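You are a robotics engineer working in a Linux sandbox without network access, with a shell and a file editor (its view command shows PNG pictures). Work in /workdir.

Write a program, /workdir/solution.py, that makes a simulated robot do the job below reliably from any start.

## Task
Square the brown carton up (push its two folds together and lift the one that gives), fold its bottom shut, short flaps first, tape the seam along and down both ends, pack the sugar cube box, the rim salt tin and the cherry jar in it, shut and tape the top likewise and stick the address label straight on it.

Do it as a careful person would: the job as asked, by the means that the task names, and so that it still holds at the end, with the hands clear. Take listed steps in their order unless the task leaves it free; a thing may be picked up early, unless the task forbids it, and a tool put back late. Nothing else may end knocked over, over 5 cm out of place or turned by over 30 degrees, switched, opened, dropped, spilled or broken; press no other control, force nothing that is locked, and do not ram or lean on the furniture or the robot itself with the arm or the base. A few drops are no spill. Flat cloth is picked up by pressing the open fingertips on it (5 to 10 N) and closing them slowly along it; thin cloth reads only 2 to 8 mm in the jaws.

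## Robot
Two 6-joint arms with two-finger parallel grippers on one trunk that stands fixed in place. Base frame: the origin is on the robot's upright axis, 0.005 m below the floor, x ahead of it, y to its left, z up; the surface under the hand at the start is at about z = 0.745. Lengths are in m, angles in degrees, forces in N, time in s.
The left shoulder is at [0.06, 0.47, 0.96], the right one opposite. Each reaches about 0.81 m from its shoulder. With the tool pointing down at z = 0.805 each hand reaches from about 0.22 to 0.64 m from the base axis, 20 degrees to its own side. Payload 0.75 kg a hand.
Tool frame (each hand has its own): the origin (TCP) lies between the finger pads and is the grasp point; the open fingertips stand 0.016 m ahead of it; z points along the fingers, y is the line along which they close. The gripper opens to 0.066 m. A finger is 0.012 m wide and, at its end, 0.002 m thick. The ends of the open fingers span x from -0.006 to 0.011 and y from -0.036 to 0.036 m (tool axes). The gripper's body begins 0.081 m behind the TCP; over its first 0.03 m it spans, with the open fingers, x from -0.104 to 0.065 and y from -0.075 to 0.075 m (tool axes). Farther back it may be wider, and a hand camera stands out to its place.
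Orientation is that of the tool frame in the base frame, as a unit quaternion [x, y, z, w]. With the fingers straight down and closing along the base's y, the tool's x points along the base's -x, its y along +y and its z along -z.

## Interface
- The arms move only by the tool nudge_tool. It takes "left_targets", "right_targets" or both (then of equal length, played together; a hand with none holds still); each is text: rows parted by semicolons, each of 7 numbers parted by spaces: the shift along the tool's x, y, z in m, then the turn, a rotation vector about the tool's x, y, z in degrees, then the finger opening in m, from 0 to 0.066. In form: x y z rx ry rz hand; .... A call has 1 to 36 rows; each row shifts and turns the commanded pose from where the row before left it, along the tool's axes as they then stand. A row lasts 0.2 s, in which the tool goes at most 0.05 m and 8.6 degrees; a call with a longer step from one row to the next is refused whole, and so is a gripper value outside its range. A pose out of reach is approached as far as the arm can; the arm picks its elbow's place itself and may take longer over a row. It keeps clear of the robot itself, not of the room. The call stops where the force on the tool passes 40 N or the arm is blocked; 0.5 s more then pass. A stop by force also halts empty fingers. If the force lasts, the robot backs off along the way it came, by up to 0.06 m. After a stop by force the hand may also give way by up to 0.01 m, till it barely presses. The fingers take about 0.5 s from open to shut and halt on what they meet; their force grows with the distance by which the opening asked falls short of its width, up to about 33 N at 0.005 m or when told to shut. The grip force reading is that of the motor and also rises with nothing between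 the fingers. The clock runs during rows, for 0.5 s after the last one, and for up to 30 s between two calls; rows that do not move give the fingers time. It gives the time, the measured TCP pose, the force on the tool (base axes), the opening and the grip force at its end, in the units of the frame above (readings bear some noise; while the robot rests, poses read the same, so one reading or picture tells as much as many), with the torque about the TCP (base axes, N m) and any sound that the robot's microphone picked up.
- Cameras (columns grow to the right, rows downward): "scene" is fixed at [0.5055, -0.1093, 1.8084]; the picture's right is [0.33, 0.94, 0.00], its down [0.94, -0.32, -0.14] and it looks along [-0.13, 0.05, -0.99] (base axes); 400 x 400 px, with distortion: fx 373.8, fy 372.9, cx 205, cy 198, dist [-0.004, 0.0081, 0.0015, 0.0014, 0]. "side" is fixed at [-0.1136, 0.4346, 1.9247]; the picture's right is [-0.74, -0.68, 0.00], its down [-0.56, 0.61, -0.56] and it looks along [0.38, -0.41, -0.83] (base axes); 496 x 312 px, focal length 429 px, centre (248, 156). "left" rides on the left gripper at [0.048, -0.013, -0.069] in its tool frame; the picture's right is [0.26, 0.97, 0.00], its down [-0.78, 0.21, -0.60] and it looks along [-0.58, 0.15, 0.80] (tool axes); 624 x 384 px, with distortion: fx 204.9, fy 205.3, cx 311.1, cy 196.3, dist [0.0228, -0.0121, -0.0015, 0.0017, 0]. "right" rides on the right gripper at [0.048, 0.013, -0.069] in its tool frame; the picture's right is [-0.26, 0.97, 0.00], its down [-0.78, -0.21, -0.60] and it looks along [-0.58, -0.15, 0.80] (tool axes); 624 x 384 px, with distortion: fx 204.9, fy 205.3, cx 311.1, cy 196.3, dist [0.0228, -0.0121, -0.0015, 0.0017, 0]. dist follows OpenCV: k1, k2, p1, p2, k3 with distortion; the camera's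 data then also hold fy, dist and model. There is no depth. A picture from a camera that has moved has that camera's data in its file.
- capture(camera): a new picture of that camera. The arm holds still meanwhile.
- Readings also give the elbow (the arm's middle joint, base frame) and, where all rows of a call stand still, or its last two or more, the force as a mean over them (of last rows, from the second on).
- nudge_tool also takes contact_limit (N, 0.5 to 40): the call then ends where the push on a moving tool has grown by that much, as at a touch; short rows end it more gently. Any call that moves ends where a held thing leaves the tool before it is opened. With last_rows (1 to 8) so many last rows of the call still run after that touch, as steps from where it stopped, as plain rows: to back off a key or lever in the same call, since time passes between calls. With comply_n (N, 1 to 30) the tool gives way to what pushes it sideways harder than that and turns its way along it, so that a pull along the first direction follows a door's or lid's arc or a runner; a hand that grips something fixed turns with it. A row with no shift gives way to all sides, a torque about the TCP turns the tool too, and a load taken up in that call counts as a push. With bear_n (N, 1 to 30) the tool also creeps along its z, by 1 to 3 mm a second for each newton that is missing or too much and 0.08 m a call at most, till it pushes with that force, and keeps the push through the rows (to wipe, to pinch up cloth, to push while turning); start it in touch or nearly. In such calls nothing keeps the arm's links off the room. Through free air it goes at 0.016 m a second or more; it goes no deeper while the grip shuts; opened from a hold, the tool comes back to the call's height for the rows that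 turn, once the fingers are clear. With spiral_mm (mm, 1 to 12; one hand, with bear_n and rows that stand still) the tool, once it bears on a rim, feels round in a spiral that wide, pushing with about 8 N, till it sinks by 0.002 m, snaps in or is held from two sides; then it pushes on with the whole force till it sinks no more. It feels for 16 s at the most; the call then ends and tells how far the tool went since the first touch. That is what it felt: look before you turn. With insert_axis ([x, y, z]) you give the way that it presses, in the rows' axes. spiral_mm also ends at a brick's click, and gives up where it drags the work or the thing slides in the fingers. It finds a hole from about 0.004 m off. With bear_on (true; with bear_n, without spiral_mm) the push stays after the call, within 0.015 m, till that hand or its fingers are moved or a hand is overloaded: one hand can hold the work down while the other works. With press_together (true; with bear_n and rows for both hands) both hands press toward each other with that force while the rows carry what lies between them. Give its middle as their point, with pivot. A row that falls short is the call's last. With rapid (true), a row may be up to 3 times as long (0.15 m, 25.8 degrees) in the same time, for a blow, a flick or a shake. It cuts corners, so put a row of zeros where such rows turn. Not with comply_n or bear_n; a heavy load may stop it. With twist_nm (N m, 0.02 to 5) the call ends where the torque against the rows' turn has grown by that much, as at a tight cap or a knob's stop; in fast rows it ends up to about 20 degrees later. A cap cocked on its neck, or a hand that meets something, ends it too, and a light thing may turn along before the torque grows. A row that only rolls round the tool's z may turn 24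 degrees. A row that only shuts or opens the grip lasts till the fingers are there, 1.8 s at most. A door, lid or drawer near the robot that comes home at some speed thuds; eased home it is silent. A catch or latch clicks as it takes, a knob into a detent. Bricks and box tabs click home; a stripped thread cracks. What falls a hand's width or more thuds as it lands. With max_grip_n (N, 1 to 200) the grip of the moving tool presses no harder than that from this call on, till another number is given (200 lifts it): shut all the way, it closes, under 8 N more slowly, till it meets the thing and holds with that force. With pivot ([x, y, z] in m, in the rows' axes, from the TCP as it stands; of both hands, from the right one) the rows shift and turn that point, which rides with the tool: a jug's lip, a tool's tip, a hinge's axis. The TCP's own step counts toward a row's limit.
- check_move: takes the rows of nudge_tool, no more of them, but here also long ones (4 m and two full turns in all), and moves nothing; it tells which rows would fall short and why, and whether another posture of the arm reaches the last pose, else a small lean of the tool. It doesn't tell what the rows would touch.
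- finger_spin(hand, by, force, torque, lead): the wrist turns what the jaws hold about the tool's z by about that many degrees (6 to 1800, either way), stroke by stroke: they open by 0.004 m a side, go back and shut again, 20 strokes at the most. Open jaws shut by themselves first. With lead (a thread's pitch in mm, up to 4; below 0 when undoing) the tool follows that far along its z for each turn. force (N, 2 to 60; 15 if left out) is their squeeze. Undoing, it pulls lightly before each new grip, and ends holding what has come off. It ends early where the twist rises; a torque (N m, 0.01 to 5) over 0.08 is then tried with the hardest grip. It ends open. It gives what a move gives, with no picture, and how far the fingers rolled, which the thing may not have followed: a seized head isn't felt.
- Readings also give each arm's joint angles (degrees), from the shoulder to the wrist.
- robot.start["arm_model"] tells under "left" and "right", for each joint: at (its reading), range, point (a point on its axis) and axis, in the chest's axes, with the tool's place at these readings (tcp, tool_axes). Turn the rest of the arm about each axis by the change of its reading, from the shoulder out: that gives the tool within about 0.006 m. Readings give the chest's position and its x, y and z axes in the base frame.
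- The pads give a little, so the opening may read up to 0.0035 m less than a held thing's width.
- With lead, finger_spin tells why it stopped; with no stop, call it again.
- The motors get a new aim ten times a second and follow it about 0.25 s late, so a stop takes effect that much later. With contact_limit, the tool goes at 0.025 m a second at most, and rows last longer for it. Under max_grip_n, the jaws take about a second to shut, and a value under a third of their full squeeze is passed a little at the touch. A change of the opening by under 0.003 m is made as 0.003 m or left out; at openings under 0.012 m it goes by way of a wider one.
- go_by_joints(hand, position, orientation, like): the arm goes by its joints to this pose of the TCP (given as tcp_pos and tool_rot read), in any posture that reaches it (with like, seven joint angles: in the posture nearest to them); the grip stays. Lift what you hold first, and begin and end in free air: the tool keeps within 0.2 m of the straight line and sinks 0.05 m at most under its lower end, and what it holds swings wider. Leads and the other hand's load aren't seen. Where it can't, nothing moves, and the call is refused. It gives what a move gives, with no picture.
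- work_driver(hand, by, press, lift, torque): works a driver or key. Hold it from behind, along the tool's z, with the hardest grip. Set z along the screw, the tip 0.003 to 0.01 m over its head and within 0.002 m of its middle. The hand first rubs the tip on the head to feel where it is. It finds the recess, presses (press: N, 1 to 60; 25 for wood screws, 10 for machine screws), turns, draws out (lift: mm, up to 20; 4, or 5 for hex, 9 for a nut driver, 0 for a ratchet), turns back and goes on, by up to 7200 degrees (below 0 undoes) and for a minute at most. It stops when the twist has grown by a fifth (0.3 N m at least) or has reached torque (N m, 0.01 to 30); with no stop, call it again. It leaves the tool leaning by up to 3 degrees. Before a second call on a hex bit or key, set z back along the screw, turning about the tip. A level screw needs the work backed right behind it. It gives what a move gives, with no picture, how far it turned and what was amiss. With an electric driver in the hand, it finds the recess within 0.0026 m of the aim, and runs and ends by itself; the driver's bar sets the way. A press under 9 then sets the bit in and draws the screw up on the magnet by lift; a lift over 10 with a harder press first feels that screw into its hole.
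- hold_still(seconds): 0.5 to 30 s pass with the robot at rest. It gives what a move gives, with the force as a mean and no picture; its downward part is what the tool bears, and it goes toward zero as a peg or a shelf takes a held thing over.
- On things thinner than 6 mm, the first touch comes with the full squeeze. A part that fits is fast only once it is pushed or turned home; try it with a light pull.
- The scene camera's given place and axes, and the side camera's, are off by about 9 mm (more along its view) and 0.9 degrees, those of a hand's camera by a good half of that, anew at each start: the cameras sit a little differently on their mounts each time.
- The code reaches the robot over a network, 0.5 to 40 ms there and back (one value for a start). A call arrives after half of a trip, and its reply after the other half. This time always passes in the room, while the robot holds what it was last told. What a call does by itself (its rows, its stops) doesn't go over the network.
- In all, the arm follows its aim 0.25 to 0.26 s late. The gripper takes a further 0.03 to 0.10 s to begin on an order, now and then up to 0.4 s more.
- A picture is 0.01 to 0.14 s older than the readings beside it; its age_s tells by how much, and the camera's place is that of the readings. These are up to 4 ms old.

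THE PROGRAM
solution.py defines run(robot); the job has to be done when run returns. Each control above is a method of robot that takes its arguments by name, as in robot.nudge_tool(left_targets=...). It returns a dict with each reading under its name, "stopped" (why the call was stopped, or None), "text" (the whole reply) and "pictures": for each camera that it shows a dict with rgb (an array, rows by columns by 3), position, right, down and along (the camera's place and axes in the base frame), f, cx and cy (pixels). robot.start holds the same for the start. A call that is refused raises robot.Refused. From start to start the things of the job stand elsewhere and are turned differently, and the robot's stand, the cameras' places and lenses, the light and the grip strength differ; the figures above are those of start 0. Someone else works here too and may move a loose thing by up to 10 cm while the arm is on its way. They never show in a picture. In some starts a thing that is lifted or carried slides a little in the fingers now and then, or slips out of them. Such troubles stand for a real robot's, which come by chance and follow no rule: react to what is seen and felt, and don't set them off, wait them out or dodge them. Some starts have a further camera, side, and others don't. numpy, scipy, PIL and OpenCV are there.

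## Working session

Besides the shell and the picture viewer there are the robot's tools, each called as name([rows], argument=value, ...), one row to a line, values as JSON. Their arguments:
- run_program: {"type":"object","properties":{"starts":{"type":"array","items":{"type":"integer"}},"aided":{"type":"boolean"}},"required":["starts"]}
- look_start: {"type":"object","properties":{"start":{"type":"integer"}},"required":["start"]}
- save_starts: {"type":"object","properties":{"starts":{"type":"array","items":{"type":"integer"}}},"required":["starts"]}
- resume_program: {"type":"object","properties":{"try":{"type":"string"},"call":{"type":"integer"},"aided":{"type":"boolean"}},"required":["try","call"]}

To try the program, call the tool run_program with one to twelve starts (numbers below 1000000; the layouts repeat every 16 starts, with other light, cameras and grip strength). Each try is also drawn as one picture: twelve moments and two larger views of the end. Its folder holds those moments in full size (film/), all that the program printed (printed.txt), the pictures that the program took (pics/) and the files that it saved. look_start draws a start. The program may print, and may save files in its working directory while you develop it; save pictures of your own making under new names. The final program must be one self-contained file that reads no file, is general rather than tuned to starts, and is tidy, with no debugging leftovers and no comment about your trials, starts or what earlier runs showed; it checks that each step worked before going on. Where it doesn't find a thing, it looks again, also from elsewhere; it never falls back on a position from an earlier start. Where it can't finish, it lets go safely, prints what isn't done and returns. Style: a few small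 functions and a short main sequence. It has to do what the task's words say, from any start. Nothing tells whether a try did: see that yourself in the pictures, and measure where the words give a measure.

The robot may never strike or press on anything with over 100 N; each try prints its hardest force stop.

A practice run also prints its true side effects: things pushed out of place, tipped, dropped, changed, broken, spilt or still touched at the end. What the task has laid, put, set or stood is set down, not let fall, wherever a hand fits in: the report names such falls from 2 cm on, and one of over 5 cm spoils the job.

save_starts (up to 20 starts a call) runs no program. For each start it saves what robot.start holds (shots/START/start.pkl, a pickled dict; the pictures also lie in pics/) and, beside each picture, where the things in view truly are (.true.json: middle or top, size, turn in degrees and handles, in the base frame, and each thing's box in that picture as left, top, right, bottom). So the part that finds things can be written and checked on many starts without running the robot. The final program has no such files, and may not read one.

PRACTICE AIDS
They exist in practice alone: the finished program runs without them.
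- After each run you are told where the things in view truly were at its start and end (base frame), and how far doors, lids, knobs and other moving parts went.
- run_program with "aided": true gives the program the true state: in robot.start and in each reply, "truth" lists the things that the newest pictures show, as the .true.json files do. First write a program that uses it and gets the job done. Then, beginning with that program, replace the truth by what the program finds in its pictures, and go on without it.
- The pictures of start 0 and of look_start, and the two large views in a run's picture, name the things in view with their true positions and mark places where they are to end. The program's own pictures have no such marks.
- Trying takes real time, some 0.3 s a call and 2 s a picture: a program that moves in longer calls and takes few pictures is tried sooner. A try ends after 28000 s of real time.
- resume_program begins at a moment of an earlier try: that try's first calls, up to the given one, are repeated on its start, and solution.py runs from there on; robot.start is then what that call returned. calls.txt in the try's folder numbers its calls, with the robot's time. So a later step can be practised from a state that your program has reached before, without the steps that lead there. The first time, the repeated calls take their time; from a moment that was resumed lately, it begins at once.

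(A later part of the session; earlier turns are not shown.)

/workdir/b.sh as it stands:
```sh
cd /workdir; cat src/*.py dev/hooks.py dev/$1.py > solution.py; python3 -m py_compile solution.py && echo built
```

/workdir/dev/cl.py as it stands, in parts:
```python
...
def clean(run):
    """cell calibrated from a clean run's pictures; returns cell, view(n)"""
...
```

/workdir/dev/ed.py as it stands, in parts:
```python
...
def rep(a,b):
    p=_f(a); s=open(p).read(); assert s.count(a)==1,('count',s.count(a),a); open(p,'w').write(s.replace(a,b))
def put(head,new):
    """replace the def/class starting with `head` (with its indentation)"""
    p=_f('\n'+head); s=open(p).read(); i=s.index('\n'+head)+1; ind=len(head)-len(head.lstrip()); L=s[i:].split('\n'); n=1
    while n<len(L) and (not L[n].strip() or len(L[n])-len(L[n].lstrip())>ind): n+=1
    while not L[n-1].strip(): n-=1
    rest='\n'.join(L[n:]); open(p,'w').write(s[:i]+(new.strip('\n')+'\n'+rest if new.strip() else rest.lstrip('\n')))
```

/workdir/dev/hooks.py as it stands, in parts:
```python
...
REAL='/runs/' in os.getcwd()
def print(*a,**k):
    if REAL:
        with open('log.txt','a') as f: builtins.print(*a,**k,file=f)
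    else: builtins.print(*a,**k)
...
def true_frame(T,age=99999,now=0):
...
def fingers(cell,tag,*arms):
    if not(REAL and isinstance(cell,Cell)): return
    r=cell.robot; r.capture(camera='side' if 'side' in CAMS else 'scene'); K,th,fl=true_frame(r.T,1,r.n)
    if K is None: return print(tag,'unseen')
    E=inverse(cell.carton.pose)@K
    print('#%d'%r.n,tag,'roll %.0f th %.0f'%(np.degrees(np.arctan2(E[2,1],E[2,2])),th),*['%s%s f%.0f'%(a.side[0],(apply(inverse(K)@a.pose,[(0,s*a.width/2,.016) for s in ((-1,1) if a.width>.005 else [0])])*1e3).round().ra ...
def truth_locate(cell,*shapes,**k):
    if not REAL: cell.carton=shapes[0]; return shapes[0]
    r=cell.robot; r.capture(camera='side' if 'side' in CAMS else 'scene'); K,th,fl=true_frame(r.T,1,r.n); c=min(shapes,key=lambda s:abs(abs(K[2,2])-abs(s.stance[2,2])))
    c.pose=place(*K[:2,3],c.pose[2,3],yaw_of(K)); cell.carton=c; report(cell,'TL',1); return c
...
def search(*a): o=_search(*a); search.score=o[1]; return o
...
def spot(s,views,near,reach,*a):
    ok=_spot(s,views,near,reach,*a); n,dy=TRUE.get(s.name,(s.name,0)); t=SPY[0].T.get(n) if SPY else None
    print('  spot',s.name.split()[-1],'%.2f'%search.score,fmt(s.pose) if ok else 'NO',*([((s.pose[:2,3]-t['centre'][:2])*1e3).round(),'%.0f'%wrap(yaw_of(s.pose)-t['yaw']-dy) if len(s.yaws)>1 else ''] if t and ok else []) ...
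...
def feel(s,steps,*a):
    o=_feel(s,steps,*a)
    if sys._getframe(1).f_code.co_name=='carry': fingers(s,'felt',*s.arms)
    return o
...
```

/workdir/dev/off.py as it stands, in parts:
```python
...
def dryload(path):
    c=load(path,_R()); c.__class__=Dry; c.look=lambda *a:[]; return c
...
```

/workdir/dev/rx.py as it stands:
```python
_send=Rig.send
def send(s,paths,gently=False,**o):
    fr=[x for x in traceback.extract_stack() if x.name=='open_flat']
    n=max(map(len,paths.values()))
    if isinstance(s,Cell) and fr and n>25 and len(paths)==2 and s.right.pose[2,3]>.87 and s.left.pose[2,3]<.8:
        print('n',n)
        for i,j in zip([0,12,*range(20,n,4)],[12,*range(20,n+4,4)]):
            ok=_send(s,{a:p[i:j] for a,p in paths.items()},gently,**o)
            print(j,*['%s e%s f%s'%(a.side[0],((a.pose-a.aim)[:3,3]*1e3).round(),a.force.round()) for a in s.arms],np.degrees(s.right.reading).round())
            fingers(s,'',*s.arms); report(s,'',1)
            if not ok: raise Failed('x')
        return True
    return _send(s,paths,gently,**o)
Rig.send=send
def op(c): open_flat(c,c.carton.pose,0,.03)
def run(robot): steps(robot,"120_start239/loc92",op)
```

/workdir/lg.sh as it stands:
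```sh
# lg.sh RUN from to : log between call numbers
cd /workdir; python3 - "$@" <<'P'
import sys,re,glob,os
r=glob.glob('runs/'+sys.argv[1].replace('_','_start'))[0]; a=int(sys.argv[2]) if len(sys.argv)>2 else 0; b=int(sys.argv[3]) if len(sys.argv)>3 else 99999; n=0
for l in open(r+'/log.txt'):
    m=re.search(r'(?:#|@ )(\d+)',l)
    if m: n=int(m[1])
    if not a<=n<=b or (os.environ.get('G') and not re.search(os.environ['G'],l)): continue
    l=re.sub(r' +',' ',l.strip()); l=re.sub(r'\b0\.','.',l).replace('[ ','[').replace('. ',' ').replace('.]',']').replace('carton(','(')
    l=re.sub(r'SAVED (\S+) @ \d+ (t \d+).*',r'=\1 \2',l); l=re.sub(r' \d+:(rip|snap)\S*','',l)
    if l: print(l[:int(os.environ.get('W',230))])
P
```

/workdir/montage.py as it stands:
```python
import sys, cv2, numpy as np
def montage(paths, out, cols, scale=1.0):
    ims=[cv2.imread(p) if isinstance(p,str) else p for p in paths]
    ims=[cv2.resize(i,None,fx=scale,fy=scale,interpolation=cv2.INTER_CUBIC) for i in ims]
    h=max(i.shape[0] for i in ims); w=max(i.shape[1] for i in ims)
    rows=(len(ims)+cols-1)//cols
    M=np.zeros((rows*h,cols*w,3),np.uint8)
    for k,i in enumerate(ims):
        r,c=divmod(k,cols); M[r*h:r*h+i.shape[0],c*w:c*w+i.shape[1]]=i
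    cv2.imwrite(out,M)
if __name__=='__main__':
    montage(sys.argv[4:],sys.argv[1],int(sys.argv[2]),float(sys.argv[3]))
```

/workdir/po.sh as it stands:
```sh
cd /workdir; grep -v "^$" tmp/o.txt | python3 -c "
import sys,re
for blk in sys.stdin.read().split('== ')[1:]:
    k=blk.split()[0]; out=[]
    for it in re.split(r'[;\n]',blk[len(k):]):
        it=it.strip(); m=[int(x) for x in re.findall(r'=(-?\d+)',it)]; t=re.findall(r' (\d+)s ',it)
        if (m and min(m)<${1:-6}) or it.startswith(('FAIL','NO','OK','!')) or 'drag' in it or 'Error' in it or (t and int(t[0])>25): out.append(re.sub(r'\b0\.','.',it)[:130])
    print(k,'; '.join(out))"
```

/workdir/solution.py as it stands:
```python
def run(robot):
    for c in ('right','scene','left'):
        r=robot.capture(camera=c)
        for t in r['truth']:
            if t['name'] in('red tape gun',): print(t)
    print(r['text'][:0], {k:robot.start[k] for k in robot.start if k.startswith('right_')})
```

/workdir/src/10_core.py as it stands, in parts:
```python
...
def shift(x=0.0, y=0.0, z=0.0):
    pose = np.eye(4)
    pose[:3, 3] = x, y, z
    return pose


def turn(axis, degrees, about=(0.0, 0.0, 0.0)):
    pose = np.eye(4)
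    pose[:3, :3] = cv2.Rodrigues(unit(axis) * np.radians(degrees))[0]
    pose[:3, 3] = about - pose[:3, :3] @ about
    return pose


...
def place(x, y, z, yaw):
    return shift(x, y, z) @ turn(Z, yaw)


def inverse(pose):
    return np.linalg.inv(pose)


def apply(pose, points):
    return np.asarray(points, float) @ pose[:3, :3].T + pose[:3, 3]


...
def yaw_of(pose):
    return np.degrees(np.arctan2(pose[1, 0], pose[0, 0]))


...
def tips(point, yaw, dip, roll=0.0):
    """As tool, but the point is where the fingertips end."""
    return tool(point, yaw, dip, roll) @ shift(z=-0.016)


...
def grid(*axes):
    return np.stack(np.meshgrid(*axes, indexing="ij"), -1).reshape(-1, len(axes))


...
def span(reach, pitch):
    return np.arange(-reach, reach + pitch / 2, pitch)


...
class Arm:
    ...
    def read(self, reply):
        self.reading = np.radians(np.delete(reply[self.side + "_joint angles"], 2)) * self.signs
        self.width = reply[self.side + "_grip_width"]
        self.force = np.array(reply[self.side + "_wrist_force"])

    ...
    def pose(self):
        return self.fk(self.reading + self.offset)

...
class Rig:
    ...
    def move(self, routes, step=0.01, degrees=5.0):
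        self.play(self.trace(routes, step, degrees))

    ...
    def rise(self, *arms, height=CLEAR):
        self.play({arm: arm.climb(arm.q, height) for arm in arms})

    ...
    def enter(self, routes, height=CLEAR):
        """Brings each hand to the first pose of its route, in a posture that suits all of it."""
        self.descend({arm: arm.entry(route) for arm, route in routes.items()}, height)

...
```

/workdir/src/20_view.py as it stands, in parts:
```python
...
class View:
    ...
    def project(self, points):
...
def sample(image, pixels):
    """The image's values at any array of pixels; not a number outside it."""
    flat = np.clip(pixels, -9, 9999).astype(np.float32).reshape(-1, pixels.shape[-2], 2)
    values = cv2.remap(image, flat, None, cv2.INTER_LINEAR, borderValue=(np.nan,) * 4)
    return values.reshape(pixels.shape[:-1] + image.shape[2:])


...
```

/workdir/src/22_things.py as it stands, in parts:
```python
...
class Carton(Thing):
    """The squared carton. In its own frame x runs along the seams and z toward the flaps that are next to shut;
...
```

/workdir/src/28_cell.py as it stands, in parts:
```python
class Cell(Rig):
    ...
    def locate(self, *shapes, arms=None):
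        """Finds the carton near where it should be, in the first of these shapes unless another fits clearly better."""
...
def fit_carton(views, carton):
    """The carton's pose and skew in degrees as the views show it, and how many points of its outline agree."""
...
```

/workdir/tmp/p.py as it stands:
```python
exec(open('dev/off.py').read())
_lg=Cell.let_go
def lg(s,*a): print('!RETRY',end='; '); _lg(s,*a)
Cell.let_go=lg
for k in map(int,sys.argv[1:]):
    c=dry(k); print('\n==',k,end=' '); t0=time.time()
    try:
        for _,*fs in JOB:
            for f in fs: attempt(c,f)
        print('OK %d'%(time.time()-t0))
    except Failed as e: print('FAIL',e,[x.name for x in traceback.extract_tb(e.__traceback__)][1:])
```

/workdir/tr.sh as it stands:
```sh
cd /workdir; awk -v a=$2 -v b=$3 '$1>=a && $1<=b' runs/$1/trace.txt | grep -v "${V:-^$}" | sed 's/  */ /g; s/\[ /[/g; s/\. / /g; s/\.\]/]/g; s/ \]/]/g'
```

```bash
cd /workdir && cat > tmp/a.py <<'E'
exec(open('dev/cl.py').read())
c0,view=clean('129_start249')
for n in (388,417,433,478,513,547,582,618,662,697):
    v=view(n); print(n,apply(v.pose@inverse(v.camera.seat),(-.12*.37,0,.37)).round(3),end='; ')
E
python3 tmp/a.py; echo; grep -n "slid <\|holds\[-1\]\|elif least" src/*.py; W=200 sh lg.sh 120_236 368 385; sh tr.sh 120_start236 366 378
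```

```text
  spot carton 0.81 (0.322 -0.189 0);388 [ 0.358 -0.186  0.796]; 417 [ 0.359 -0.183  0.796]; 433 [ 0.286 -0.191  0.795]; 478 [ 0.285 -0.192  0.796]; 513 [ 0.34  -0.186  0.796]; 547 [ 0.377 -0.187  0.792]; 582 [ 0.338 -0.189  0.793]; 618 [ 0.378 -0.188  0.791]; 662 [ 0.415 -0.178  0.789]; 697 [ 0.341 -0.187  0.792]; 
src/45_flaps.py:109:        elif least < 0:
src/50_tape.py:49:        require(hits > 14 and slid < 0.012, "the tape gun has slipped in the fingers")
src/50_tape.py:112:    left.grip, beside = 0.0, next((hold for hold in holds if left.postures(hold @ shift(z=0.006))), holds[-1])
#371 felt roll -0 th 92 l[-122 8 -35] f25 r[129 -10 -34 129 12 -34] f20 lag 7
#373 felt roll -0 th 92 l[-122 8 -34] f17 r[128 -10 -35 128 12 -35] f19 lag 7
#376 carried roll 91 th 92 l[-122 2 -33] f20 r[128 -2 -39 127 -2 -17] f13 lag 6
366 feel l[402 -59 844] e[1.1 0.1 -0.2] f[-9 13 6] w0.0 r[424 -341 844] e[-3 0.3 -0.2] f[12 -4 -11] w21.7
367 feel l[403 -59 844] e[2.3 0.7 -0.2] f[-11 15 7] w0.0 r[424 -341 844] e[-2.6 -0.8 0.1] f[11 -5 -12] w21.7
368 feel l[403 -60 844] e[2.7 1.2 -0] f[-12 17 7] w0.0 r[424 -342 844] e[-2.1 -1.9 0.3] f[12 -8 -11] w22.0
369 feel l[404 -60 843] e[3.1 2.2 -1.1] f[-12 19 8] w0.0 r[425 -342 844] e[-1.8 -3.5 0.3] f[12 -8 -12] w22.0
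370 feel l[404 -60 844] e[3.4 2.8 -0.5] f[-12 20 8] w0.0 r[424 -342 844] e[-1.9 -4.3 0.1] f[13 -10 -11] w21.7
372 carry l[403 -59 849] e[1.8 4.2 -7.6] f[11 -7 -12] w0.0 r[423 -340 855] e[-3 -2.7 -0.7] f[13 -6 -13] w21.7
375 carry l[391 -61 829] e[4.4 4 -2.8] f[-10 14 9] w0.0 r[416 -341 831] e[-0.6 -2.2 -0.5] f[-9 -4 7] w21.7
377 carry l[382 -33 829] e[-1.7 1.8 -2.7] f[10 -11 -11] w0.0 r[417 -368 831] e[-2.7 0.4 -0.1] f[-10 4 7] w21.7
378 rise l[373 -24 1240] e[-1.6 2.2 0.5] f[0 1 -7] w0.0 r[399 -363 1161] e[-5.3 1.2 1.4] f[1 -2 -7] w21.7
```

```bash
cd /workdir && ls runs/120_start236/*.pkl | xargs -n1 basename | tr '\n' ' '; cat > tmp/x.py <<'E'
def roll2(rig, carton, goal, spot, both, dip, grip):
    left, right = rig.arms
    rolls = [Carton(goal.pose, angle, *carton.ends) for angle in np.linspace(carton.roll, goal.roll, 13)]
    stages = [(carton, 0), (carton, 0.012), (carton, .02), *((stage, 0.018) for stage in rolls), (goal, -0.001)]
    frames = [shift(z=lift) @ stage.frame for stage, lift in stages]
    mid=(carton.roll+goal.roll)/2
    def holds(frames, gap):
        half = np.array([LONG + gap, 0.0008 * carton.skew, 0])
        middle = np.r_[np.radians(carton.skew) * spot[0], spot]
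        rolled = [frame @ tips(middle + half, 180, 0, 180) for frame in frames]
        L=[turn(np.cross(Z,f[:3,0]),dip,apply(f,middle-half))@f@tips(middle-half,0,0,-mid) if both else tips(apply(f, middle - half), yaw_of(f), dip) for f in frames]
        return {left: L, right: [pose @ turn(Y, -8 * pose[2, 0], (0, 0, 0.016)) for pose in rolled]}
    left.grip, right.grip = 0, grip
    rig.enter(holds(frames, 0.024))
    gap, free = 0.007, np.inf
    for frame, count in zip(frames, (21, 7)):
        along = frame[:3, 0]
        rig.move(holds([frame], gap), step=0.007, degrees=4)
        free = rig.feel({left: 0.001 * along, right: -0.001 * along}, count, .0075, free)
        gap = (right.aim - holds([frame], 0)[right][0])[:3, 3] @ along
    fingers(rig,'felt',left,right)
    for a,b in ((2,6),(6,8),(8,10),(10,12),(12,14),(14,16),(16,17)):
        rig.move(holds(frames[a:b], gap), step=0.007, degrees=4); fingers(rig,' at %d'%stages[b-1][0].roll,left,right)
    rig.move(holds(frames[-1:], 0.028), step=0.007)
    rig.rise(left,right)
def tests(c):
    for a,b,*o in ((0,180,(0,-.015),1,18,.022),(180,0,(0,-.015),1,18,0),(0,180,(.006,-.036),0,9,.022)):
        print('TEST',a,b,o); K=Carton(c.carton.pose,a,*c.carton.ends); K.skew=SK.setdefault(0,c.carton.skew)
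        G=Carton(K.pose,b,*K.ends); roll2(c,K,G,*o); truth_locate(c,G)
SK={}
E
```

```text
crease196.pkl fail397.pkl fail429.pkl fail480.pkl fail524.pkl fail574.pkl joints.pkl loc131.pkl loc162.pkl loc179.pkl loc196.pkl loc222.pkl loc256.pkl loc328.pkl loc356.pkl loc386.pkl loc414.pkl loc446.pkl loc46.pkl loc497.pkl loc547.pkl loc84.pkl place_for_taping222.pkl shut256.pkl square_up131.pkl stand_on_end162.pkl survey37.pkl tape328.pkl turn_upright386.pkl views.pkl 
```

```bash
cd /workdir && (cat tmp/x.py; echo 'def run(robot): steps(robot,"120_start236/loc356",tests)') > dev/rx.py && sh b.sh rx && python3 - <<'E'
exec(open('/workdir/dev/off.py').read()); exec(open('/workdir/tmp/x.py').read())
c=dryload('120_start236/loc356'); tests(c); print(np.degrees(c.left.q).round())
E
```

```text
built
TEST 0 180 [(0, -0.015), 1, 18, 0.022]
TEST 180 0 [(0, -0.015), 1, 18, 0]
TEST 0 180 [(0.006, -0.036), 0, 9, 0.022]
[-45.  18.  85.  48. -56. -25.]
```

resume_program(try="120_start236", call=356, aided=true)

```text
start 236: the program ran to its end; ended at 719 s after 69 calls; force stops 0; side effects: none; picture: runs/132_start236/film.png
truly, at the start (base frame, m): brown carton middle [0.382, -0.264, 0.736], turned -102.0 degrees; sugar cube box middle [0.381, 0.129, 0.751], turned -148.0 degrees; brown carton inside top [0.334, -0.254, 0.823], turned -102.0 degrees; rim salt tin middle [0.513, 0.12, 0.751], turned 7.0 degrees; cherry jar middle [0.453, 0.032, 0.764], turned 77.0 degrees; address label middle [0.54, -0.016, 0.81], turned -102.0 degrees; brown carton left wall middle [0.389, -0.23, 0.743], turned to 2.0 degrees (shut 90.0, open 0.0); brown carton left bottom flap middle [0.296, -0.211, 0.743], turned to 0.0 degrees (shut 90.0, open 0.0);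 brown carton front bottom flap middle [0.285, -0.244, 0.736], turned to 0.0 degrees (shut 90.0, open 0.0); brown carton left top flap middle [0.482, -0.249, 0.743], turned to 0.0 degrees (shut 90.0, open 0.0); brown carton front top flap middle [0.479, -0.284, 0.736], turned to 0.0 degrees (shut 90.0, open 0.0); brown carton back wall middle [0.348, -0.431, 0.746], turned to 178.0 degrees (shut 90.0, open 0.0); brown carton back bottom flap middle [0.251, -0.411, 0.746], turned to 0.0 degrees (shut 90.0, open 0.0); label feeder middle [0.566, -0.021, 0.772], turned -102.0 degrees; brown carton back top flap middle [0.445, -0.451, 0.746], turned to 0.0 degrees (shut 90.0, open 0.0); leaflet middle [0.736, -0.424, 0.867], turned -102.0 degrees
truly, at the end (base frame, m): brown carton middle [0.524, -0.251, 0.937], turned -99.0 degrees; sugar cube box middle [0.381, 0.129, 0.751], turned -148.0 degrees; rim salt tin middle [0.513, 0.12, 0.751], turned 7.0 degrees; cherry jar middle [0.454, 0.031, 0.764], turned 78.0 degrees; address label middle [0.543, -0.006, 0.81], turned -107.0 degrees; brown carton front top flap middle [0.426, -0.235, 0.937], turned to 0.2 degrees (shut 90.0, open 0.0); brown carton left top flap middle [0.453, -0.093, 0.893], turned to 1.5 degrees (shut 90.0, open 0.0); brown carton left wall middle [0.547, -0.107, 0.893], turned to 91.8 degrees (shut 90.0, open 0.0); brown carton front bottom flap middle [0.581, -0.246, 0.896], turned to 90.0 degrees (shut 90.0, open 0.0); brown carton right top flap middle [0.417, -0.319, 0.817], turned to 1.3 degrees (shut 90.0, open 0.0); brown carton right wall middle [0.51, -0.335, 0.817], turned to 91.8 degrees (shut 90.0, open 0.0); brown carton left bottom flap middle [0.592, -0.155, 0.879], turned to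 89.8 degrees (shut 90.0, open 0.0); brown carton back bottom flap middle [0.586, -0.214, 0.815], turned to 90.0 degrees (shut 90.0, open 0.0); brown carton back top flap middle [0.436, -0.176, 0.774], turned to 1.2 degrees (shut 90.0, open 0.0); brown carton back wall middle [0.533, -0.192, 0.774], turned to 88.2 degrees (shut 90.0, open 0.0); label feeder middle [0.568, -0.014, 0.772], turned -107.0 degrees
truly, parts that move: brown carton left wall turns from 90 (shut) to 0 (open) degrees: 2 at the start, 2 to 91.9 on the way, 91.8 at the end; brown carton left bottom flap turns from 90 (shut) to 0 (open) degrees: 0 at the start, 0 to 89.9 on the way, 89.8 at the end; brown carton front bottom flap turns from 90 (shut) to 0 (open) degrees: 0 at the start, 0 to 90.2 on the way, 90 at the end; brown carton left top flap turns from 90 (shut) to 0 (open) degrees: 0 at the start, 0 to 7.9 on the way, 1.5 at the end; brown carton front top flap turns from 90 (shut) to 0 (open) degrees: 0 at the start, 0 to 0.8 on the way, 0.2 at the end; brown carton back wall turns from 90 (shut) to 0 (open) degrees: 178 at the start, 88.2 to 178 on the way, 88.2 at the end; brown carton back bottom flap turns from 90 (shut) to 0 (open) degrees: 0 at the start, 0 to 90.2 on the way, 90 at the end; brown carton back top flap turns from 90 (shut) to 0 (open) degrees: 0 at the start, 0 to 1.2 on the way, 1.2 at the end
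```

```bash
cd /workdir && cut -c1-150 runs/132_start236/log.txt | sed 's/\. */ /g; s/  */ /g'
```

```text
TEST 0 180 [(0, -0 015), 1, 18, 0 022]
#372 felt roll 0 th 92 l[-122 -1 -7 ] f15 r[129 -14 -14 128 8 -14 ] f19 lag 7
#374 at 30 roll 19 th 92 l[-122 -4 11 ] f11 r[128 -11 -14 127 10 -9 ] f18 lag 8
#376 at 60 roll -0 th 92 l[-122 -20 18 ] f17 r[128 -12 -9 128 -1 10 ] f12 lag 7
#378 at 90 roll 0 th 92 l[-122 -18 -34 ] f17 r[128 -7 -41 128 -7 -20 ] f15 lag 6
#380 at 120 roll 4 th 92 l[-122 -9 -20 ] f14 r[128 -7 -42 129 -17 -22 ] f11 lag 7
#382 at 150 roll 3 th 92 l[-122 -8 -20 ] f5 r[128 -7 -43 128 -25 -31 ] f19 lag 6
#384 at 180 roll -0 th 92 l[-121 -22 -52 ] f7 r[128 -5 -46 128 -27 -46 ] f8 lag 6
#386 at 180 roll -0 th 92 l[-121 -23 -70 ] f17 r[128 -5 -65 128 -26 -65 ] f14 lag 5
#389 TL err [-0 -0 82 ] yaw -0 0 roll 0 tilt 0 0 th 92 fl 89 89 90 90 | 0 1 0 ?
TEST 180 0 [(0, -0 015), 1, 18, 0]
#407 felt roll 0 th 92 l[-121 -5 -61 ] f18 r[127 -2 -66 ] f19 lag 8
#409 at 150 roll -30 th 92 l[-120 -12 -53 ] f10 r[127 -3 -68 ] f11 lag 9
#411 at 120 roll -79 th 92 l[-120 12 -79 ] f20 r[127 -1 -70 ] f16 lag 8
#413 at 90 roll -80 th 92 l[-118 38 -85 ] f18 r[126 -3 -71 ] f7 lag 9
#415 at 60 roll -90 th 92 l[-117 5 -92 ] f17 r[128 -3 -72 ] f18 lag 7
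#417 at 30 roll -90 th 92 l[-116 -7 -97 ] f12 r[128 -3 -74 ] f17 lag 6
#419 at 0 roll -83 th 92 l[-116 2 -99 ] f5 r[127 -4 -80 ] f12 lag 5
#421 at 0 roll -79 th 92 l[-116 14 -99 ] f18 r[127 -4 -80 ] f16 lag 5
#424 TL err [ -0 0 -22 ] yaw 0 0 roll -90 tilt -17 9 th 92 fl 89 89 90 90 | 1 1 0 1
TEST 0 180 [(0 006, -0 036), 0, 9, 0 022]
FAILED the left arm does not reach ['tests', 'roll2', 'enter', 'entry']
#425 err [ -0 0 -22 ] yaw 0 0 roll -90 tilt -17 9 th 92 fl 89 89 90 90 | 1 1 0 1
SAVED fail @ 425 t 719 real 139
```

```bash
cd /workdir && python3 - <<'E'
s=open('tmp/x.py').read().split('def tests')[0].replace('dip, grip):','dip, grip, sq=.0075, tilt=8):').replace('count, .0075,','count+3, sq,').replace('-8 * pose','-tilt * pose')
s+='''
def tests(c):
    a=0
    for o in TESTS:
        b=180-a; print('TEST',a,b,o); K=Carton(c.carton.pose,a,*c.carton.ends); K.skew=SK.setdefault(0,c.carton.skew)
        G=Carton(K.pose,b,*K.ends); roll2(c,K,G,*o); truth_locate(c,G)
        if REAL:
            z=true_frame(c.robot.T,1,c.robot.n)[0][2,2]
            if abs(z)<.9: return
            a=0 if z>0 else 180
SK={}
'''
open('tmp/x.py','w').write(s)
E
(cat tmp/x.py; echo 'TESTS=[((.006,-.036),0,9,.022),((0,-.015),1,4,.022,.009),((0,-.015),1,4,.022,.009)]
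def run(robot): steps(robot,"120_start236/loc356",tests)') > dev/rx.py && sh b.sh rx
```

```text
built
```

resume_program(try="120_start236", call=356, aided=true)

```text
start 236: the program ran to its end; ended at 724 s after 69 calls; force stops 0; side effects: none; picture: runs/133_start236/film.png
truly, at the start (base frame, m): brown carton middle [0.382, -0.264, 0.736], turned -102.0 degrees; sugar cube box middle [0.381, 0.129, 0.751], turned -148.0 degrees; brown carton inside top [0.334, -0.254, 0.823], turned -102.0 degrees; rim salt tin middle [0.513, 0.12, 0.751], turned 7.0 degrees; cherry jar middle [0.453, 0.032, 0.764], turned 77.0 degrees; address label middle [0.54, -0.016, 0.81], turned -102.0 degrees; brown carton left wall middle [0.389, -0.23, 0.743], turned to 2.0 degrees (shut 90.0, open 0.0); brown carton left bottom flap middle [0.296, -0.211, 0.743], turned to 0.0 degrees (shut 90.0, open 0.0); brown carton front bottom flap middle [0.285, -0.244, 0.736], turned to 0.0 degrees (shut 90.0, open 0.0); brown carton left top flap middle [0.482, -0.249, 0.743], turned to 0.0 degrees (shut 90.0, open 0.0); brown carton front top flap middle [0.479, -0.284, 0.736], turned to 0.0 degrees (shut 90.0, open 0.0); brown carton back wall middle [0.348, -0.431, 0.746], turned to 178.0 degrees (shut 90.0, open 0.0); brown carton back bottom flap middle [0.251, -0.411, 0.746], turned to 0.0 degrees (shut 90.0, open 0.0); label feeder middle [0.566, -0.021, 0.772], turned -102.0 degrees; brown carton back top flap middle [0.445, -0.451, 0.746], turned to 0.0 degrees (shut 90.0, open 0.0); leaflet middle [0.736, -0.424, 0.867], turned -102.0 degrees
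truly, at the end (base frame, m): brown carton middle [0.364, -0.204, 0.736], turned -83.0 degrees; sugar cube box middle [0.381, 0.129, 0.751], turned -148.0 degrees; brown carton inside top [0.315, -0.21, 0.823], turned -83.0 degrees; rim salt tin middle [0.513, 0.12, 0.751], turned 7.0 degrees; cherry jar middle [0.461, 0.02, 0.764], turned 86.0 degrees; address label middle [0.543, -0.006, 0.81], turned -107.0 degrees; brown carton back wall middle [0.364, -0.199, 0.91], turned to 88.2 degrees (shut 90.0, open 0.0); brown carton back top flap middle [0.462, -0.186, 0.909], turned to 1.3 degrees (shut 90.0, open 0.0); brown carton right wall middle [0.379, -0.322, 0.823], turned to 91.8 degrees (shut 90.0, open 0.0); brown carton right top flap middle [0.473, -0.31, 0.823], turned to 0.3 degrees (shut 90.0, open 0.0); brown carton back bottom flap middle [0.308, -0.205, 0.867], turned to 90.0 degrees (shut 90.0, open 0.0); brown carton left bottom flap middle [0.303, -0.13, 0.824], turned to 89.8 degrees (shut 90.0, open 0.0); brown carton front bottom flap middle [0.309, -0.211, 0.779], turned to 90.0 degrees (shut 90.0, open 0.0); brown carton left wall middle [0.349, -0.08, 0.823], turned to 91.8 degrees (shut 90.0, open 0.0); brown carton left top flap middle [0.443, -0.07, 0.823], turned to 1.4 degrees (shut 90.0, open 0.0)
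truly, parts that move: brown carton left wall turns from 90 (shut) to 0 (open) degrees: 2 at the start, 2 to 91.9 on the way, 91.8 at the end; brown carton left bottom flap turns from 90 (shut) to 0 (open) degrees: 0 at the start, 0 to 89.9 on the way, 89.8 at the end; brown carton front bottom flap turns from 90 (shut) to 0 (open) degrees: 0 at the start, 0 to 90.2 on the way, 90 at the end; brown carton left top flap turns from 90 (shut) to 0 (open) degrees: 0 at the start, 0 to 2.6 on the way, 1.4 at the end; brown carton front top flap turns from 90 (shut) to 0 (open) degrees: 0 at the start, -0.1 to 7.1 on the way, 7.1 at the end; brown carton back wall turns from 90 (shut) to 0 (open) degrees: 178 at the start, 88.2 to 178 on the way, 88.2 at the end; brown carton back bottom flap turns from 90 (shut) to 0 (open) degrees: 0 at the start, 0 to 90.2 on the way, 90 at the end; brown carton back top flap turns from 90 (shut) to 0 (open) degrees: 0 at the start, 0 to 1.3 on the way, 1.3 at the end
```

```bash
cd /workdir && cat > l1.sh <<'E'
cd /workdir; cut -c1-${W:-150} runs/$(ls runs | tail -1)/log.txt | sed -E 's/([0-9])\.([ \]])/\1\2/g; s/  */ /g; s/ th 9[0-9]//'
E
sh l1.sh
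```

```text
TEST 0 180 ((0.006, -0.036), 0, 9, 0.022)
#372 felt roll 0 l[-122. 12. -34.] f18 r[128. -8. -35. 128. 14. -35.] f19 lag 7
#374 at 30 roll 29 l[-122. 10. -34.] f10 r[129. -7. -33. 129. 15. -33.] f10 lag 7
#376 at 60 roll 60 l[-122. 9. -33.] f19 r[128. -5. -33. 128. 17. -33.] f14 lag 6
#378 at 90 roll 94 l[-122. 9. -32.] f18 r[128. -2. -34. 128. 19. -36.] f14 lag 6
#380 at 120 roll 100 l[-122. 7. -30.] f18 r[128. -3. -33. 128. 18. -26.] f14 lag 6
#382 at 150 roll 177 l[-122. 10. -29.] f17 r[128. 2. -40. 127. 21. -50.] f19 lag 6
#384 at 180 roll 177 l[-122. 10. -28.] f5 r[128. 0. -40. 128. 22. -38.] f7 lag 6
#386 at 180 roll -180 l[-122. 10. -28.] f20 r[128. 0. -39. 127. 22. -39.] f14 lag 6
#389 TL err [ 0. -0. -2.] yaw 0.0 roll -180 tilt -0.1 fl ? 89 ? ? | 1 0 0 1
TEST 180 0 ((0, -0.015), 1, 4, 0.022, 0.009)
#407 felt roll 180 l[-121. 1. -18.] f17 r[128. -8. -17. 128. 14. -17.] f20 lag 9
#409 at 150 roll 151 l[-122. 1. -18.] f17 r[128. -7. -15. 128. 15. -16.] f10 lag 9
#411 at 120 roll 122 l[-122. 2. -18.] f21 r[128. -8. -14. 128. 14. -15.] f14 lag 10
#413 at 90 roll 115 l[-121. 1. -17.] f24 r[128. -9. -15. 128. 10. -23.] f12 lag 9
#415 at 60 roll 93 l[-122. 0. -17.] f16 r[128. -10. -13. 128. 9. -25.] f19 lag 10
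#417 at 30 roll 65 l[-122. 1. -17.] f17 r[128. -12. -12. 128. 6. -25.] f19 lag 10
#419 at 0 roll 41 l[-122. 1. -17.] f10 r[129. -14. -12. 129. 3. -27.] f15 lag 10
#421 at 0 roll 42 l[-121. -3. -23.] f23 r[129. -17. -18. 129. -1. -33.] f17 lag 10
#424 TL err [ 0. -0. -55.] yaw 0.0 roll 90 tilt -0.0 fl 89 89 90 90 | 1 0 ? 1
SAVED tests424 @ 424 t 724 real 136
```

```bash
cd /workdir && sed -i 's/G=Carton(K.pose,b,\*K.ends); roll2/G=Carton(shift(y=SK.pop(1,0))@K.pose,b,*K.ends); roll2/; s/^SK={}/SK={1:-.04}/' tmp/x.py && (cat tmp/x.py; echo 'TESTS=[((.006,-.036),0,9,.022),((0,-.015),1,9,.022),((0,-.015),1,9,.022),((0,-.015),1,18,.022),((0,-.025),1,18,.022)]
def run(robot): steps(robot,"120_start236/loc356",tests)') > dev/rx.py && sh b.sh rx; cat > l1.sh <<'E'
cd /workdir; cut -c1-${W:-150} runs/$(ls runs | tail -1)/log.txt | sed -E 's/([0-9])\.( |\])/\1\2/g; s/  */ /g; s/ th 9[0-9]//'
E
```

```text
built
```

resume_program(try="120_start236", call=356, aided=true)

```text
start 236: the program ran to its end; ended at 849 s after 168 calls; force stops 0; side effects: none; picture: runs/134_start236/film.png
truly, at the start (base frame, m): brown carton middle [0.382, -0.264, 0.736], turned -102.0 degrees; sugar cube box middle [0.381, 0.129, 0.751], turned -148.0 degrees; brown carton inside top [0.334, -0.254, 0.823], turned -102.0 degrees; rim salt tin middle [0.513, 0.12, 0.751], turned 7.0 degrees; cherry jar middle [0.453, 0.032, 0.764], turned 77.0 degrees; address label middle [0.54, -0.016, 0.81], turned -102.0 degrees; brown carton left wall middle [0.389, -0.23, 0.743], turned to 2.0 degrees (shut 90.0, open 0.0); brown carton left bottom flap middle [0.296, -0.211, 0.743], turned to 0.0 degrees (shut 90.0, open 0.0); brown carton front bottom flap middle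 [0.285, -0.244, 0.736], turned to 0.0 degrees (shut 90.0, open 0.0); brown carton left top flap middle [0.482, -0.249, 0.743], turned to 0.0 degrees (shut 90.0, open 0.0); brown carton front top flap middle [0.479, -0.284, 0.736], turned to 0.0 degrees (shut 90.0, open 0.0); brown carton back wall middle [0.348, -0.431, 0.746], turned to 178.0 degrees (shut 90.0, open 0.0); brown carton back bottom flap middle [0.251, -0.411, 0.746], turned to 0.0 degrees (shut 90.0, open 0.0); label feeder middle [0.566, -0.021, 0.772], turned -102.0 degrees; brown carton back top flap middle [0.445, -0.451, 0.746], turned to 0.0 degrees (shut 90.0, open 0.0); leaflet middle [0.736, -0.424, 0.867], turned -102.0 degrees
truly, at the end (base frame, m): brown carton middle [0.47, -0.215, 0.792], turned -79.0 degrees; sugar cube box middle [0.381, 0.129, 0.751], turned -148.0 degrees; brown carton inside top [0.385, -0.232, 0.742], turned -79.0 degrees; rim salt tin middle [0.513, 0.12, 0.751], turned 7.0 degrees; cherry jar middle [0.453, 0.032, 0.764], turned 77.0 degrees; address label middle [0.543, -0.006, 0.81], turned -107.0 degrees; brown carton right top flap middle [0.408, -0.347, 0.887], turned to 1.4 degrees (shut 90.0, open 0.0); brown carton left top flap middle [0.36, -0.11, 0.887], turned to 1.2 degrees (shut 90.0, open 0.0); brown carton back top flap middle [0.299, -0.243, 0.891], turned to 1.1 degrees (shut 90.0, open 0.0); brown carton front top flap middle [0.47, -0.215, 0.891], turned to 0.1 degrees (shut 90.0, open 0.0); brown carton right wall middle [0.408, -0.349, 0.792], turned to 91.8 degrees (shut 90.0, open 0.0); brown carton back wall middle [0.299, -0.243, 0.792], turned to 88.2 degrees (shut 90.0, open 0.0); brown carton left wall middle [0.36, -0.109,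 0.792], turned to 91.8 degrees (shut 90.0, open 0.0); brown carton right bottom flap middle [0.401, -0.306, 0.74], turned to 89.7 degrees (shut 90.0, open 0.0)
truly, parts that move: brown carton left wall turns from 90 (shut) to 0 (open) degrees: 2 at the start, 2 to 91.9 on the way, 91.8 at the end; brown carton left bottom flap turns from 90 (shut) to 0 (open) degrees: 0 at the start, 0 to 89.9 on the way, 89.7 at the end; brown carton front bottom flap turns from 90 (shut) to 0 (open) degrees: 0 at the start, 0 to 90.2 on the way, 89.9 at the end; brown carton left top flap turns from 90 (shut) to 0 (open) degrees: 0 at the start, 0 to 5.8 on the way, 1.2 at the end; brown carton front top flap turns from 90 (shut) to 0 (open) degrees: 0 at the start, 0 to 0.8 on the way, 0.1 at the end; brown carton back wall turns from 90 (shut) to 0 (open) degrees: 178 at the start, 88.2 to 178 on the way, 88.2 at the end; brown carton back bottom flap turns from 90 (shut) to 0 (open) degrees: 0 at the start, 0 to 90.2 on the way, 89.9 at the end; brown carton back top flap turns from 90 (shut) to 0 (open) degrees: 0 at the start, 0 to 1.3 on the way, 1.1 at the end
```

```bash
cd /workdir && sh l1.sh | sed -E 's/ r\[.*lag/ lag/; s/^#[0-9]+ //' | tr '\n' ';' | sed 's/TEST/\nTEST/g'
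```

```text
TEST 0 180 ((0.006, -0.036), 0, 9, 0.022);felt roll -0 l[-122 11 -35] f18 lag 7;at 30 roll 31 l[-122 8 -35] f11 lag 7;at 60 roll 61 l[-122 8 -33] f19 lag 6;at 90 roll 101 l[-122 10 -32] f21 lag 5;at 120 roll 149 l[-122 11 -31] f18 lag 6;at 150 roll 168 l[-123 11 -29] f17 lag 6;at 180 roll 168 l[-122 12 -30] f5 lag 6;at 180 roll 177 l[-122 13 -29] f21 lag 5;TL err [ 0 0 -2] yaw 0.0 roll 180 tilt -0.1 fl ? 89 ? ? | 0 0 0 1;
TEST 180 0 ((0, -0.015), 1, 9, 0.022);felt roll 180 l[-121 3 -17] f19 lag 7;at 150 roll 152 l[-122 3 -17] f10 lag 8;at 120 roll 124 l[-122 3 -19] f18 lag 8;at 90 roll 95 l[-122 3 -18] f23 lag 7;at 60 roll 65 l[-122 4 -18] f19 lag 8;at 30 roll 35 l[-121 3 -17] f18 lag 8;at 0 roll 5 l[-122 3 -18] f5 lag 8;at 0 roll 0 l[-122 3 -17] f24 lag 8;TL err [ 0 0 -2] yaw -0.0 roll 0 tilt -0.1 fl 89 89 90 90 | ? 0 0 1;
TEST 0 180 ((0, -0.015), 1, 9, 0.022);felt roll 0 l[-121 -1 -12] f19 lag 6;at 30 roll 29 l[-121 -2 -13] f9 lag 6;at 60 roll 57 l[-121 -2 -13] f21 lag 6;at 90 roll 87 l[-122 -1 -13] f18 lag 6;at 120 roll 118 l[-122 -1 -14] f19 lag 6;at 150 roll 148 l[-122 -1 -13] f6 lag 5;at 180 roll 180 l[-121 -1 -12] f19 lag 5;at 180 roll 180 l[-122 -2 -13] f23 lag 5;TL err [ 0 0 -2] yaw -0.0 roll -180 tilt -0.1 fl ? 89 ? 90 | 0 0 0 1;
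TEST 180 0 ((0, -0.015), 1, 18, 0.022);felt roll -180 l[-122 -7 -22] f18 lag 5;at 150 roll 160 l[-122 -11 -43] f11 lag 7;at 120 roll -165 l[-121 -24 -48] f16 lag 7;at 90 roll 180 l[-121 -18 -50] f20 lag 6;at 60 roll -167 l[-122 -23 -50] f19 lag 7;at 30 roll -148 l[-121 -22 -52] f17 lag 6;at 0 roll -178 l[-118 -25 -82] f5 lag 6;at 0 roll -180 l[-119 -25 -68] f21 lag 5;TL err [ 0 0 -85] yaw 0.0 roll 180 tilt -0.0 fl ? 89 ? ? | 1 1 0 1;
TEST 180 0 ((0, -0.025), 1, 18, 0.022);felt roll 180 l[-122 -5 -33] f14 lag 7;at 150 roll -169 l[-121 -22 -50] f11 lag 8;at 120 roll -167 l[-121 -25 -50] f21 lag 7;at 90 roll 180 l[-121 -17 -50] f20 lag 8;at 60 roll 179 l[-122 -14 -50] f15 lag 8;at 30 roll 149 l[-122 -6 -51] f17 lag 8;at 0 roll 179 l[-121 -12 -52] f4 lag 7;at 0 roll 178 l[-121 -12 -53] f20 lag 7;TL err [ 0 -0 -85] yaw -0.0 roll -180 tilt -0.1 fl ? 89 ? ? | 1 1 0 1;SAVED tests523 @ 523 t 849 real 305;
```

```bash
cd /workdir && cp -r src tmp/src_c17 && sh e.sh <<'E'
rep('''    The end walls are held at a spot (y, z) of the carton. The right hand rolls it, and the left is only a pivot."""''','''    The end walls are held at a spot (y, z) of the carton, and both hands roll with it."""''')
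rep('''        return {left: [tips(apply(frame, middle - half), yaw_of(frame), 9) for frame in frames],
''','''        sines = [(frame @ turn(X, -(carton.roll + goal.roll) / 2))[2, 1] for frame in frames]
        return {left: [tips(apply(frame, middle - half), yaw_of(frame), 8, roll)
                       for frame, roll in zip(frames, np.degrees(np.arcsin(np.clip(sines, -1, 1))))],
''')
rep('''(0.006 * side, -0.036), 0.02, aside)''','''(0, -0.017), 0.02, aside)''')
rep('''    carton = cell.locate(*(Carton(goal.pose, roll, *goal.ends) for roll in (0, goal.roll / 2)))
''','''    carton = cell.locate(*(Carton(goal.pose, roll, *goal.ends) for roll in (0, 90)))
    if carton.roll:
        other_side = Carton(carton.pose @ shift(y=UNFOLDED - SHUT), -90, *carton.ends)
        cell.carton = max(carton, other_side, key=lambda lying: cell.match(lying, TAILS))
''')
put("    def shows(",'''    def match(self, carton, marks):
        """How well the views in which the carton was last located show some marks on it."""
        (x, y, z), steps = carton.pose[:3, 3], span(0.008, 0.004)
        placed = [(apply(carton.stance, inner), apply(carton.stance, outer), *looks) for inner, outer, *looks in marks]
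        return search(self.views, placed, z, x + steps, y + steps, [yaw_of(carton.pose)])[1]

    def shows(self, marks):
        return self.match(self.carton, marks) > 0.4
''')
rep('''ROLLER, ON_WALL, ON_TOP =''','''TAILS = [(*(grid((-LONG, LONG), (-y, y), (0.03, 0.038, 0.046)) for y in (0.01, 0.045)), WARM, 0.25)]
ROLLER, ON_WALL, ON_TOP =''')
E
grep -n -A16 "def match" src/28_cell.py; cat > tmp/a.py <<'E'
exec(open('dev/cl.py').read())
c,view=clean('129_start249'); z=c.carton.pose[2,3]
for ns in ((416,417,418),(433,434,435),(478,479,480),(512,513,514),(662,663,664)):
  c.views=[view(n) for n in ns]; K=Carton(place(.36,-.18,z,-80),90,UNFOLDED,SHUT); K.pose=fit_carton(c.views,K)[0]
  print(ns[0],'%.2f %.2f'%(c.match(K,TAILS),c.match(Carton(K.pose@shift(y=UNFOLDED-SHUT),-90,*K.ends),TAILS)))
E
python3 tmp/a.py
```

```text
117:    def match(self, carton, marks):
118-        """How well the views in which the carton was last located show some marks on it."""
119-        (x, y, z), steps = carton.pose[:3, 3], span(0.008, 0.004)
120-        placed = [(apply(carton.stance, inner), apply(carton.stance, outer), *looks) for inner, outer, *looks in marks]
121-        return search(self.views, placed, z, x + steps, y + steps, [yaw_of(carton.pose)])[1]
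122-
123-    def shows(self, marks):
124-        return self.match(self.carton, marks) > 0.4
125-
126-
127-def viewpoint(arm, point, distance, swerve):
128-    """A pose within easy reach in which the hand points at a point."""
129-    bearing = np.degrees(np.arctan2(*(point - arm.shoulder)[1::-1])) + swerve
130-    for dip in (62, 52, 72, 44, 82, 36, 92):
131-        pose = tool(point, bearing, dip) @ shift(0.12 * distance, 0, -distance)
132-        if any(arm.leeway([q]) > 0.01 and (arm.chain(q)[1][3] - arm.shoulder) @ heading(bearing) > 0.1
133-               for q in arm.postures(pose)):
  spot carton 0.81 (0.322 -0.189 0);416 0.21 0.22
433 0.16 0.21
478 0.09 0.27
512 0.12 0.18
662 0.12 0.22
```

```bash
cd /workdir && cp tmp/src_c17/28_cell.py src/ && sh e.sh <<'E'
rep('''TAILS = [(*(grid((-LONG, LONG), (-y, y), (0.03, 0.038, 0.046)) for y in (0.01, 0.045)), WARM, 0.25)]
''','')
rep('''    if carton.roll:
        other_side = Carton(carton.pose @ shift(y=UNFOLDED - SHUT), -90, *carton.ends)
        cell.carton = max(carton, other_side, key=lambda lying: cell.match(lying, TAILS))
''','''    if carton.roll:
        cell.carton = which_side(cell.views[0], carton)
''')
rep('''def turn_upright(cell):''','''def which_side(view, carton):
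    """Tells on which side a taped carton lies, by where the tape comes down its left end wall."""
    tail = grid([-LONG], span(0.012, 0.006), (0.03, 0.038, 0.046))
    return max(carton, Carton(carton.pose @ shift(y=UNFOLDED - SHUT), -90, *carton.ends),
               key=lambda lying: np.median(sample(view.tone, view.project(apply(lying.frame, tail))) @ WARM))


def turn_upright(cell):''')
E
cat > tmp/a.py <<'E'
exec(open('dev/cl.py').read())
c,view=clean('129_start249'); z=c.carton.pose[2,3]; tail = grid([-LONG], span(0.012, 0.006), (0.03, 0.038, 0.046))
for ns in ((416,417,418),(434,433,435),(479,478,480),(512,513,514),(663,662,664)):
  V=[view(n) for n in ns]; K=Carton(place(.36,-.18,z,-80),90,UNFOLDED,SHUT); K.pose=fit_carton(V,K)[0]
  print(ns[0],which_side(V[0],K).roll,['%.2f'%np.median(sample(V[0].tone,V[0].project(apply(L.frame,tail)))@WARM) for L in (K,Carton(K.pose@shift(y=UNFOLDED-SHUT),-90,*K.ends))])
E
python3 tmp/a.py; cp tmp/o.txt tmp/o_c16.txt; (sh par.sh tmp/p.py > tmp/o.txt 2>&1 &) ; sleep 520; ls tmp/o_*.txt | wc -l
```

```text
  spot carton 0.81 (0.322 -0.189 0);416 90 ['nan', '1.13']
434 -90 ['0.75', '1.09']
479 -90 ['0.75', '1.27']
512 -90 ['0.75', '1.18']
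663 -90 ['0.76', '1.24']
18
```

```bash
cd /workdir && sleep 200; pgrep -f tmp/p.py | wc -l; sh po.sh 0 | cut -c1-330; for f in tmp/o_c16.txt tmp/o.txt; do [ -f $f ] && grep -o "move_it_away" $f | wc -l; done; grep -o "roll_over [0-9]*s [^;]*0.017[^;]*" tmp/o.txt | sed 's/.*0.017\]//' | tr '\n' ';'
```

```text
0
0 NO move_it_away [(.300 .030 90)] move_good=-6 remove=-1; NO move_it_away [(.300 .030 90)] move_good=-6 remove=-1; NO move_it_away [(.300 .030 90)] move_good=-6 remove=-1; OK 46
1 remove 0s [drag_good box(.223 .058 -87) (.300 .030 -90) 0 270 83]; OK 37
2 OK 14
3 OK 40
4 NO move_it_away [(.300 .030 90)] remove=-14 move_good=-13 tin/box=0; OK 32
5 OK 19
6 ?stand_it_up 90s no; OK 154
7 NO move_it_away [(.300 .030 90)] table=-21 move_good=-14; NO move_it_away [(.300 .030 90)] table=-21 move_good=-14; NO move_it_away [(.300 .030 90)] table=-21 move_good=-14; OK 33
8 remove 0s [drag_good box(.275 .048 111) (.270 .090 90) 0 90 90]; OK 51
9 OK 48
10 NO move_it_away [(.300 .030 90)] move_good=-13 remove=0; NO move_it_away [(.300 .030 0)] move_good=-19 remove=0; NO move_it_away [(.300 .030 90)] move_good=-13 remove=0; NO move_it_away [(.300 .030 0)] move_good=-19 remove=0; remove 0s [drag_good box(.253 .182 -98) (.330 -.030 -60) 0 90 90] tin/box=5 base/r15=9; OK 233
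11 OK 31
12 OK 22
13 NO move_it_away [(.300 .030 90)] move_good=-32 remove=-12 carton/box=-8; NO move_it_away [(.300 .030 0)] move_good=-14 remove=-8 box/box=0 carton/box=9; NO move_it_away [(.300 .030 0)] move_good=-11 remove=-5 box/box=-3; OK 61
14 ?stand_it_up 96s no; remove 0s [drag_good box(.240 .155 -91) (.270 .120 -90) 0 90 90] base/r15=9; OK 138
15 NO move_it_away [(.300 .030 90)] move_good=-15 remove=-2; NO move_it_away [(.300 .030 90)] move_good=-15 remove=-2; remove 0s [drag_good box(.459 .177 112) (.300 .090 90) 0 270 83]; OK 34
23 NO move_it_away [(.300 .030 0)] remove=-9 move_good=-7; OK 89
25 OK 23
31 ?stand_it_up 92s no; NO move_it_away [(.300 .030 90)] table=-28 move_good=-14 remove=-14; NO move_it_away [(.300 .030 90)] table=-28 move_good=-14 remove=-14; NO move_it_away [(.300 .030 90)] table=-28 move_good=-14; remove 0s [drag_good box(.557 .156 112) (.360 .030 90) 0 270 83]; OK 131
33 OK 24
41 !ARMS ('run_tape', 117) 6; !ARMS ('run_tape', 118) 9; OK 44
58 OK 53
100
 0.02 0] ; 0.02 0] feeder/r15=9; 0.02 0] ; 0.02 0] box/r15=3 gun/r30=3 gun/r15=8 tin/r15=9; 0.02 0] feeder/r30=4 jar/r14=9 base/box=9; 0.02 0] jar/r33=9; 0.02 0] joint=7 leaflet/box=9; 0.02 0] ; 0.02 0] jar/r33=4 feeder/box=9; 0.02 0] jar/r33=6 jar/r35=9; 0.02 0] base/r30=0 feeder/r15=0; 0.02 0] ; 0.02 -0.04] box/r15=10; 0.02 0] jar/r33=3 feeder/r15=8; 0.02 0] tin/r15=8; 0.02 0] ; 0.02 0] ; 0.02 0] box/r15=7; 0.02 0] ; 0.02 0] feeder/r15=8 jar/r33=9; 0.02 -0.04] box/r15=6; 0.02 -0.04] ;
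```

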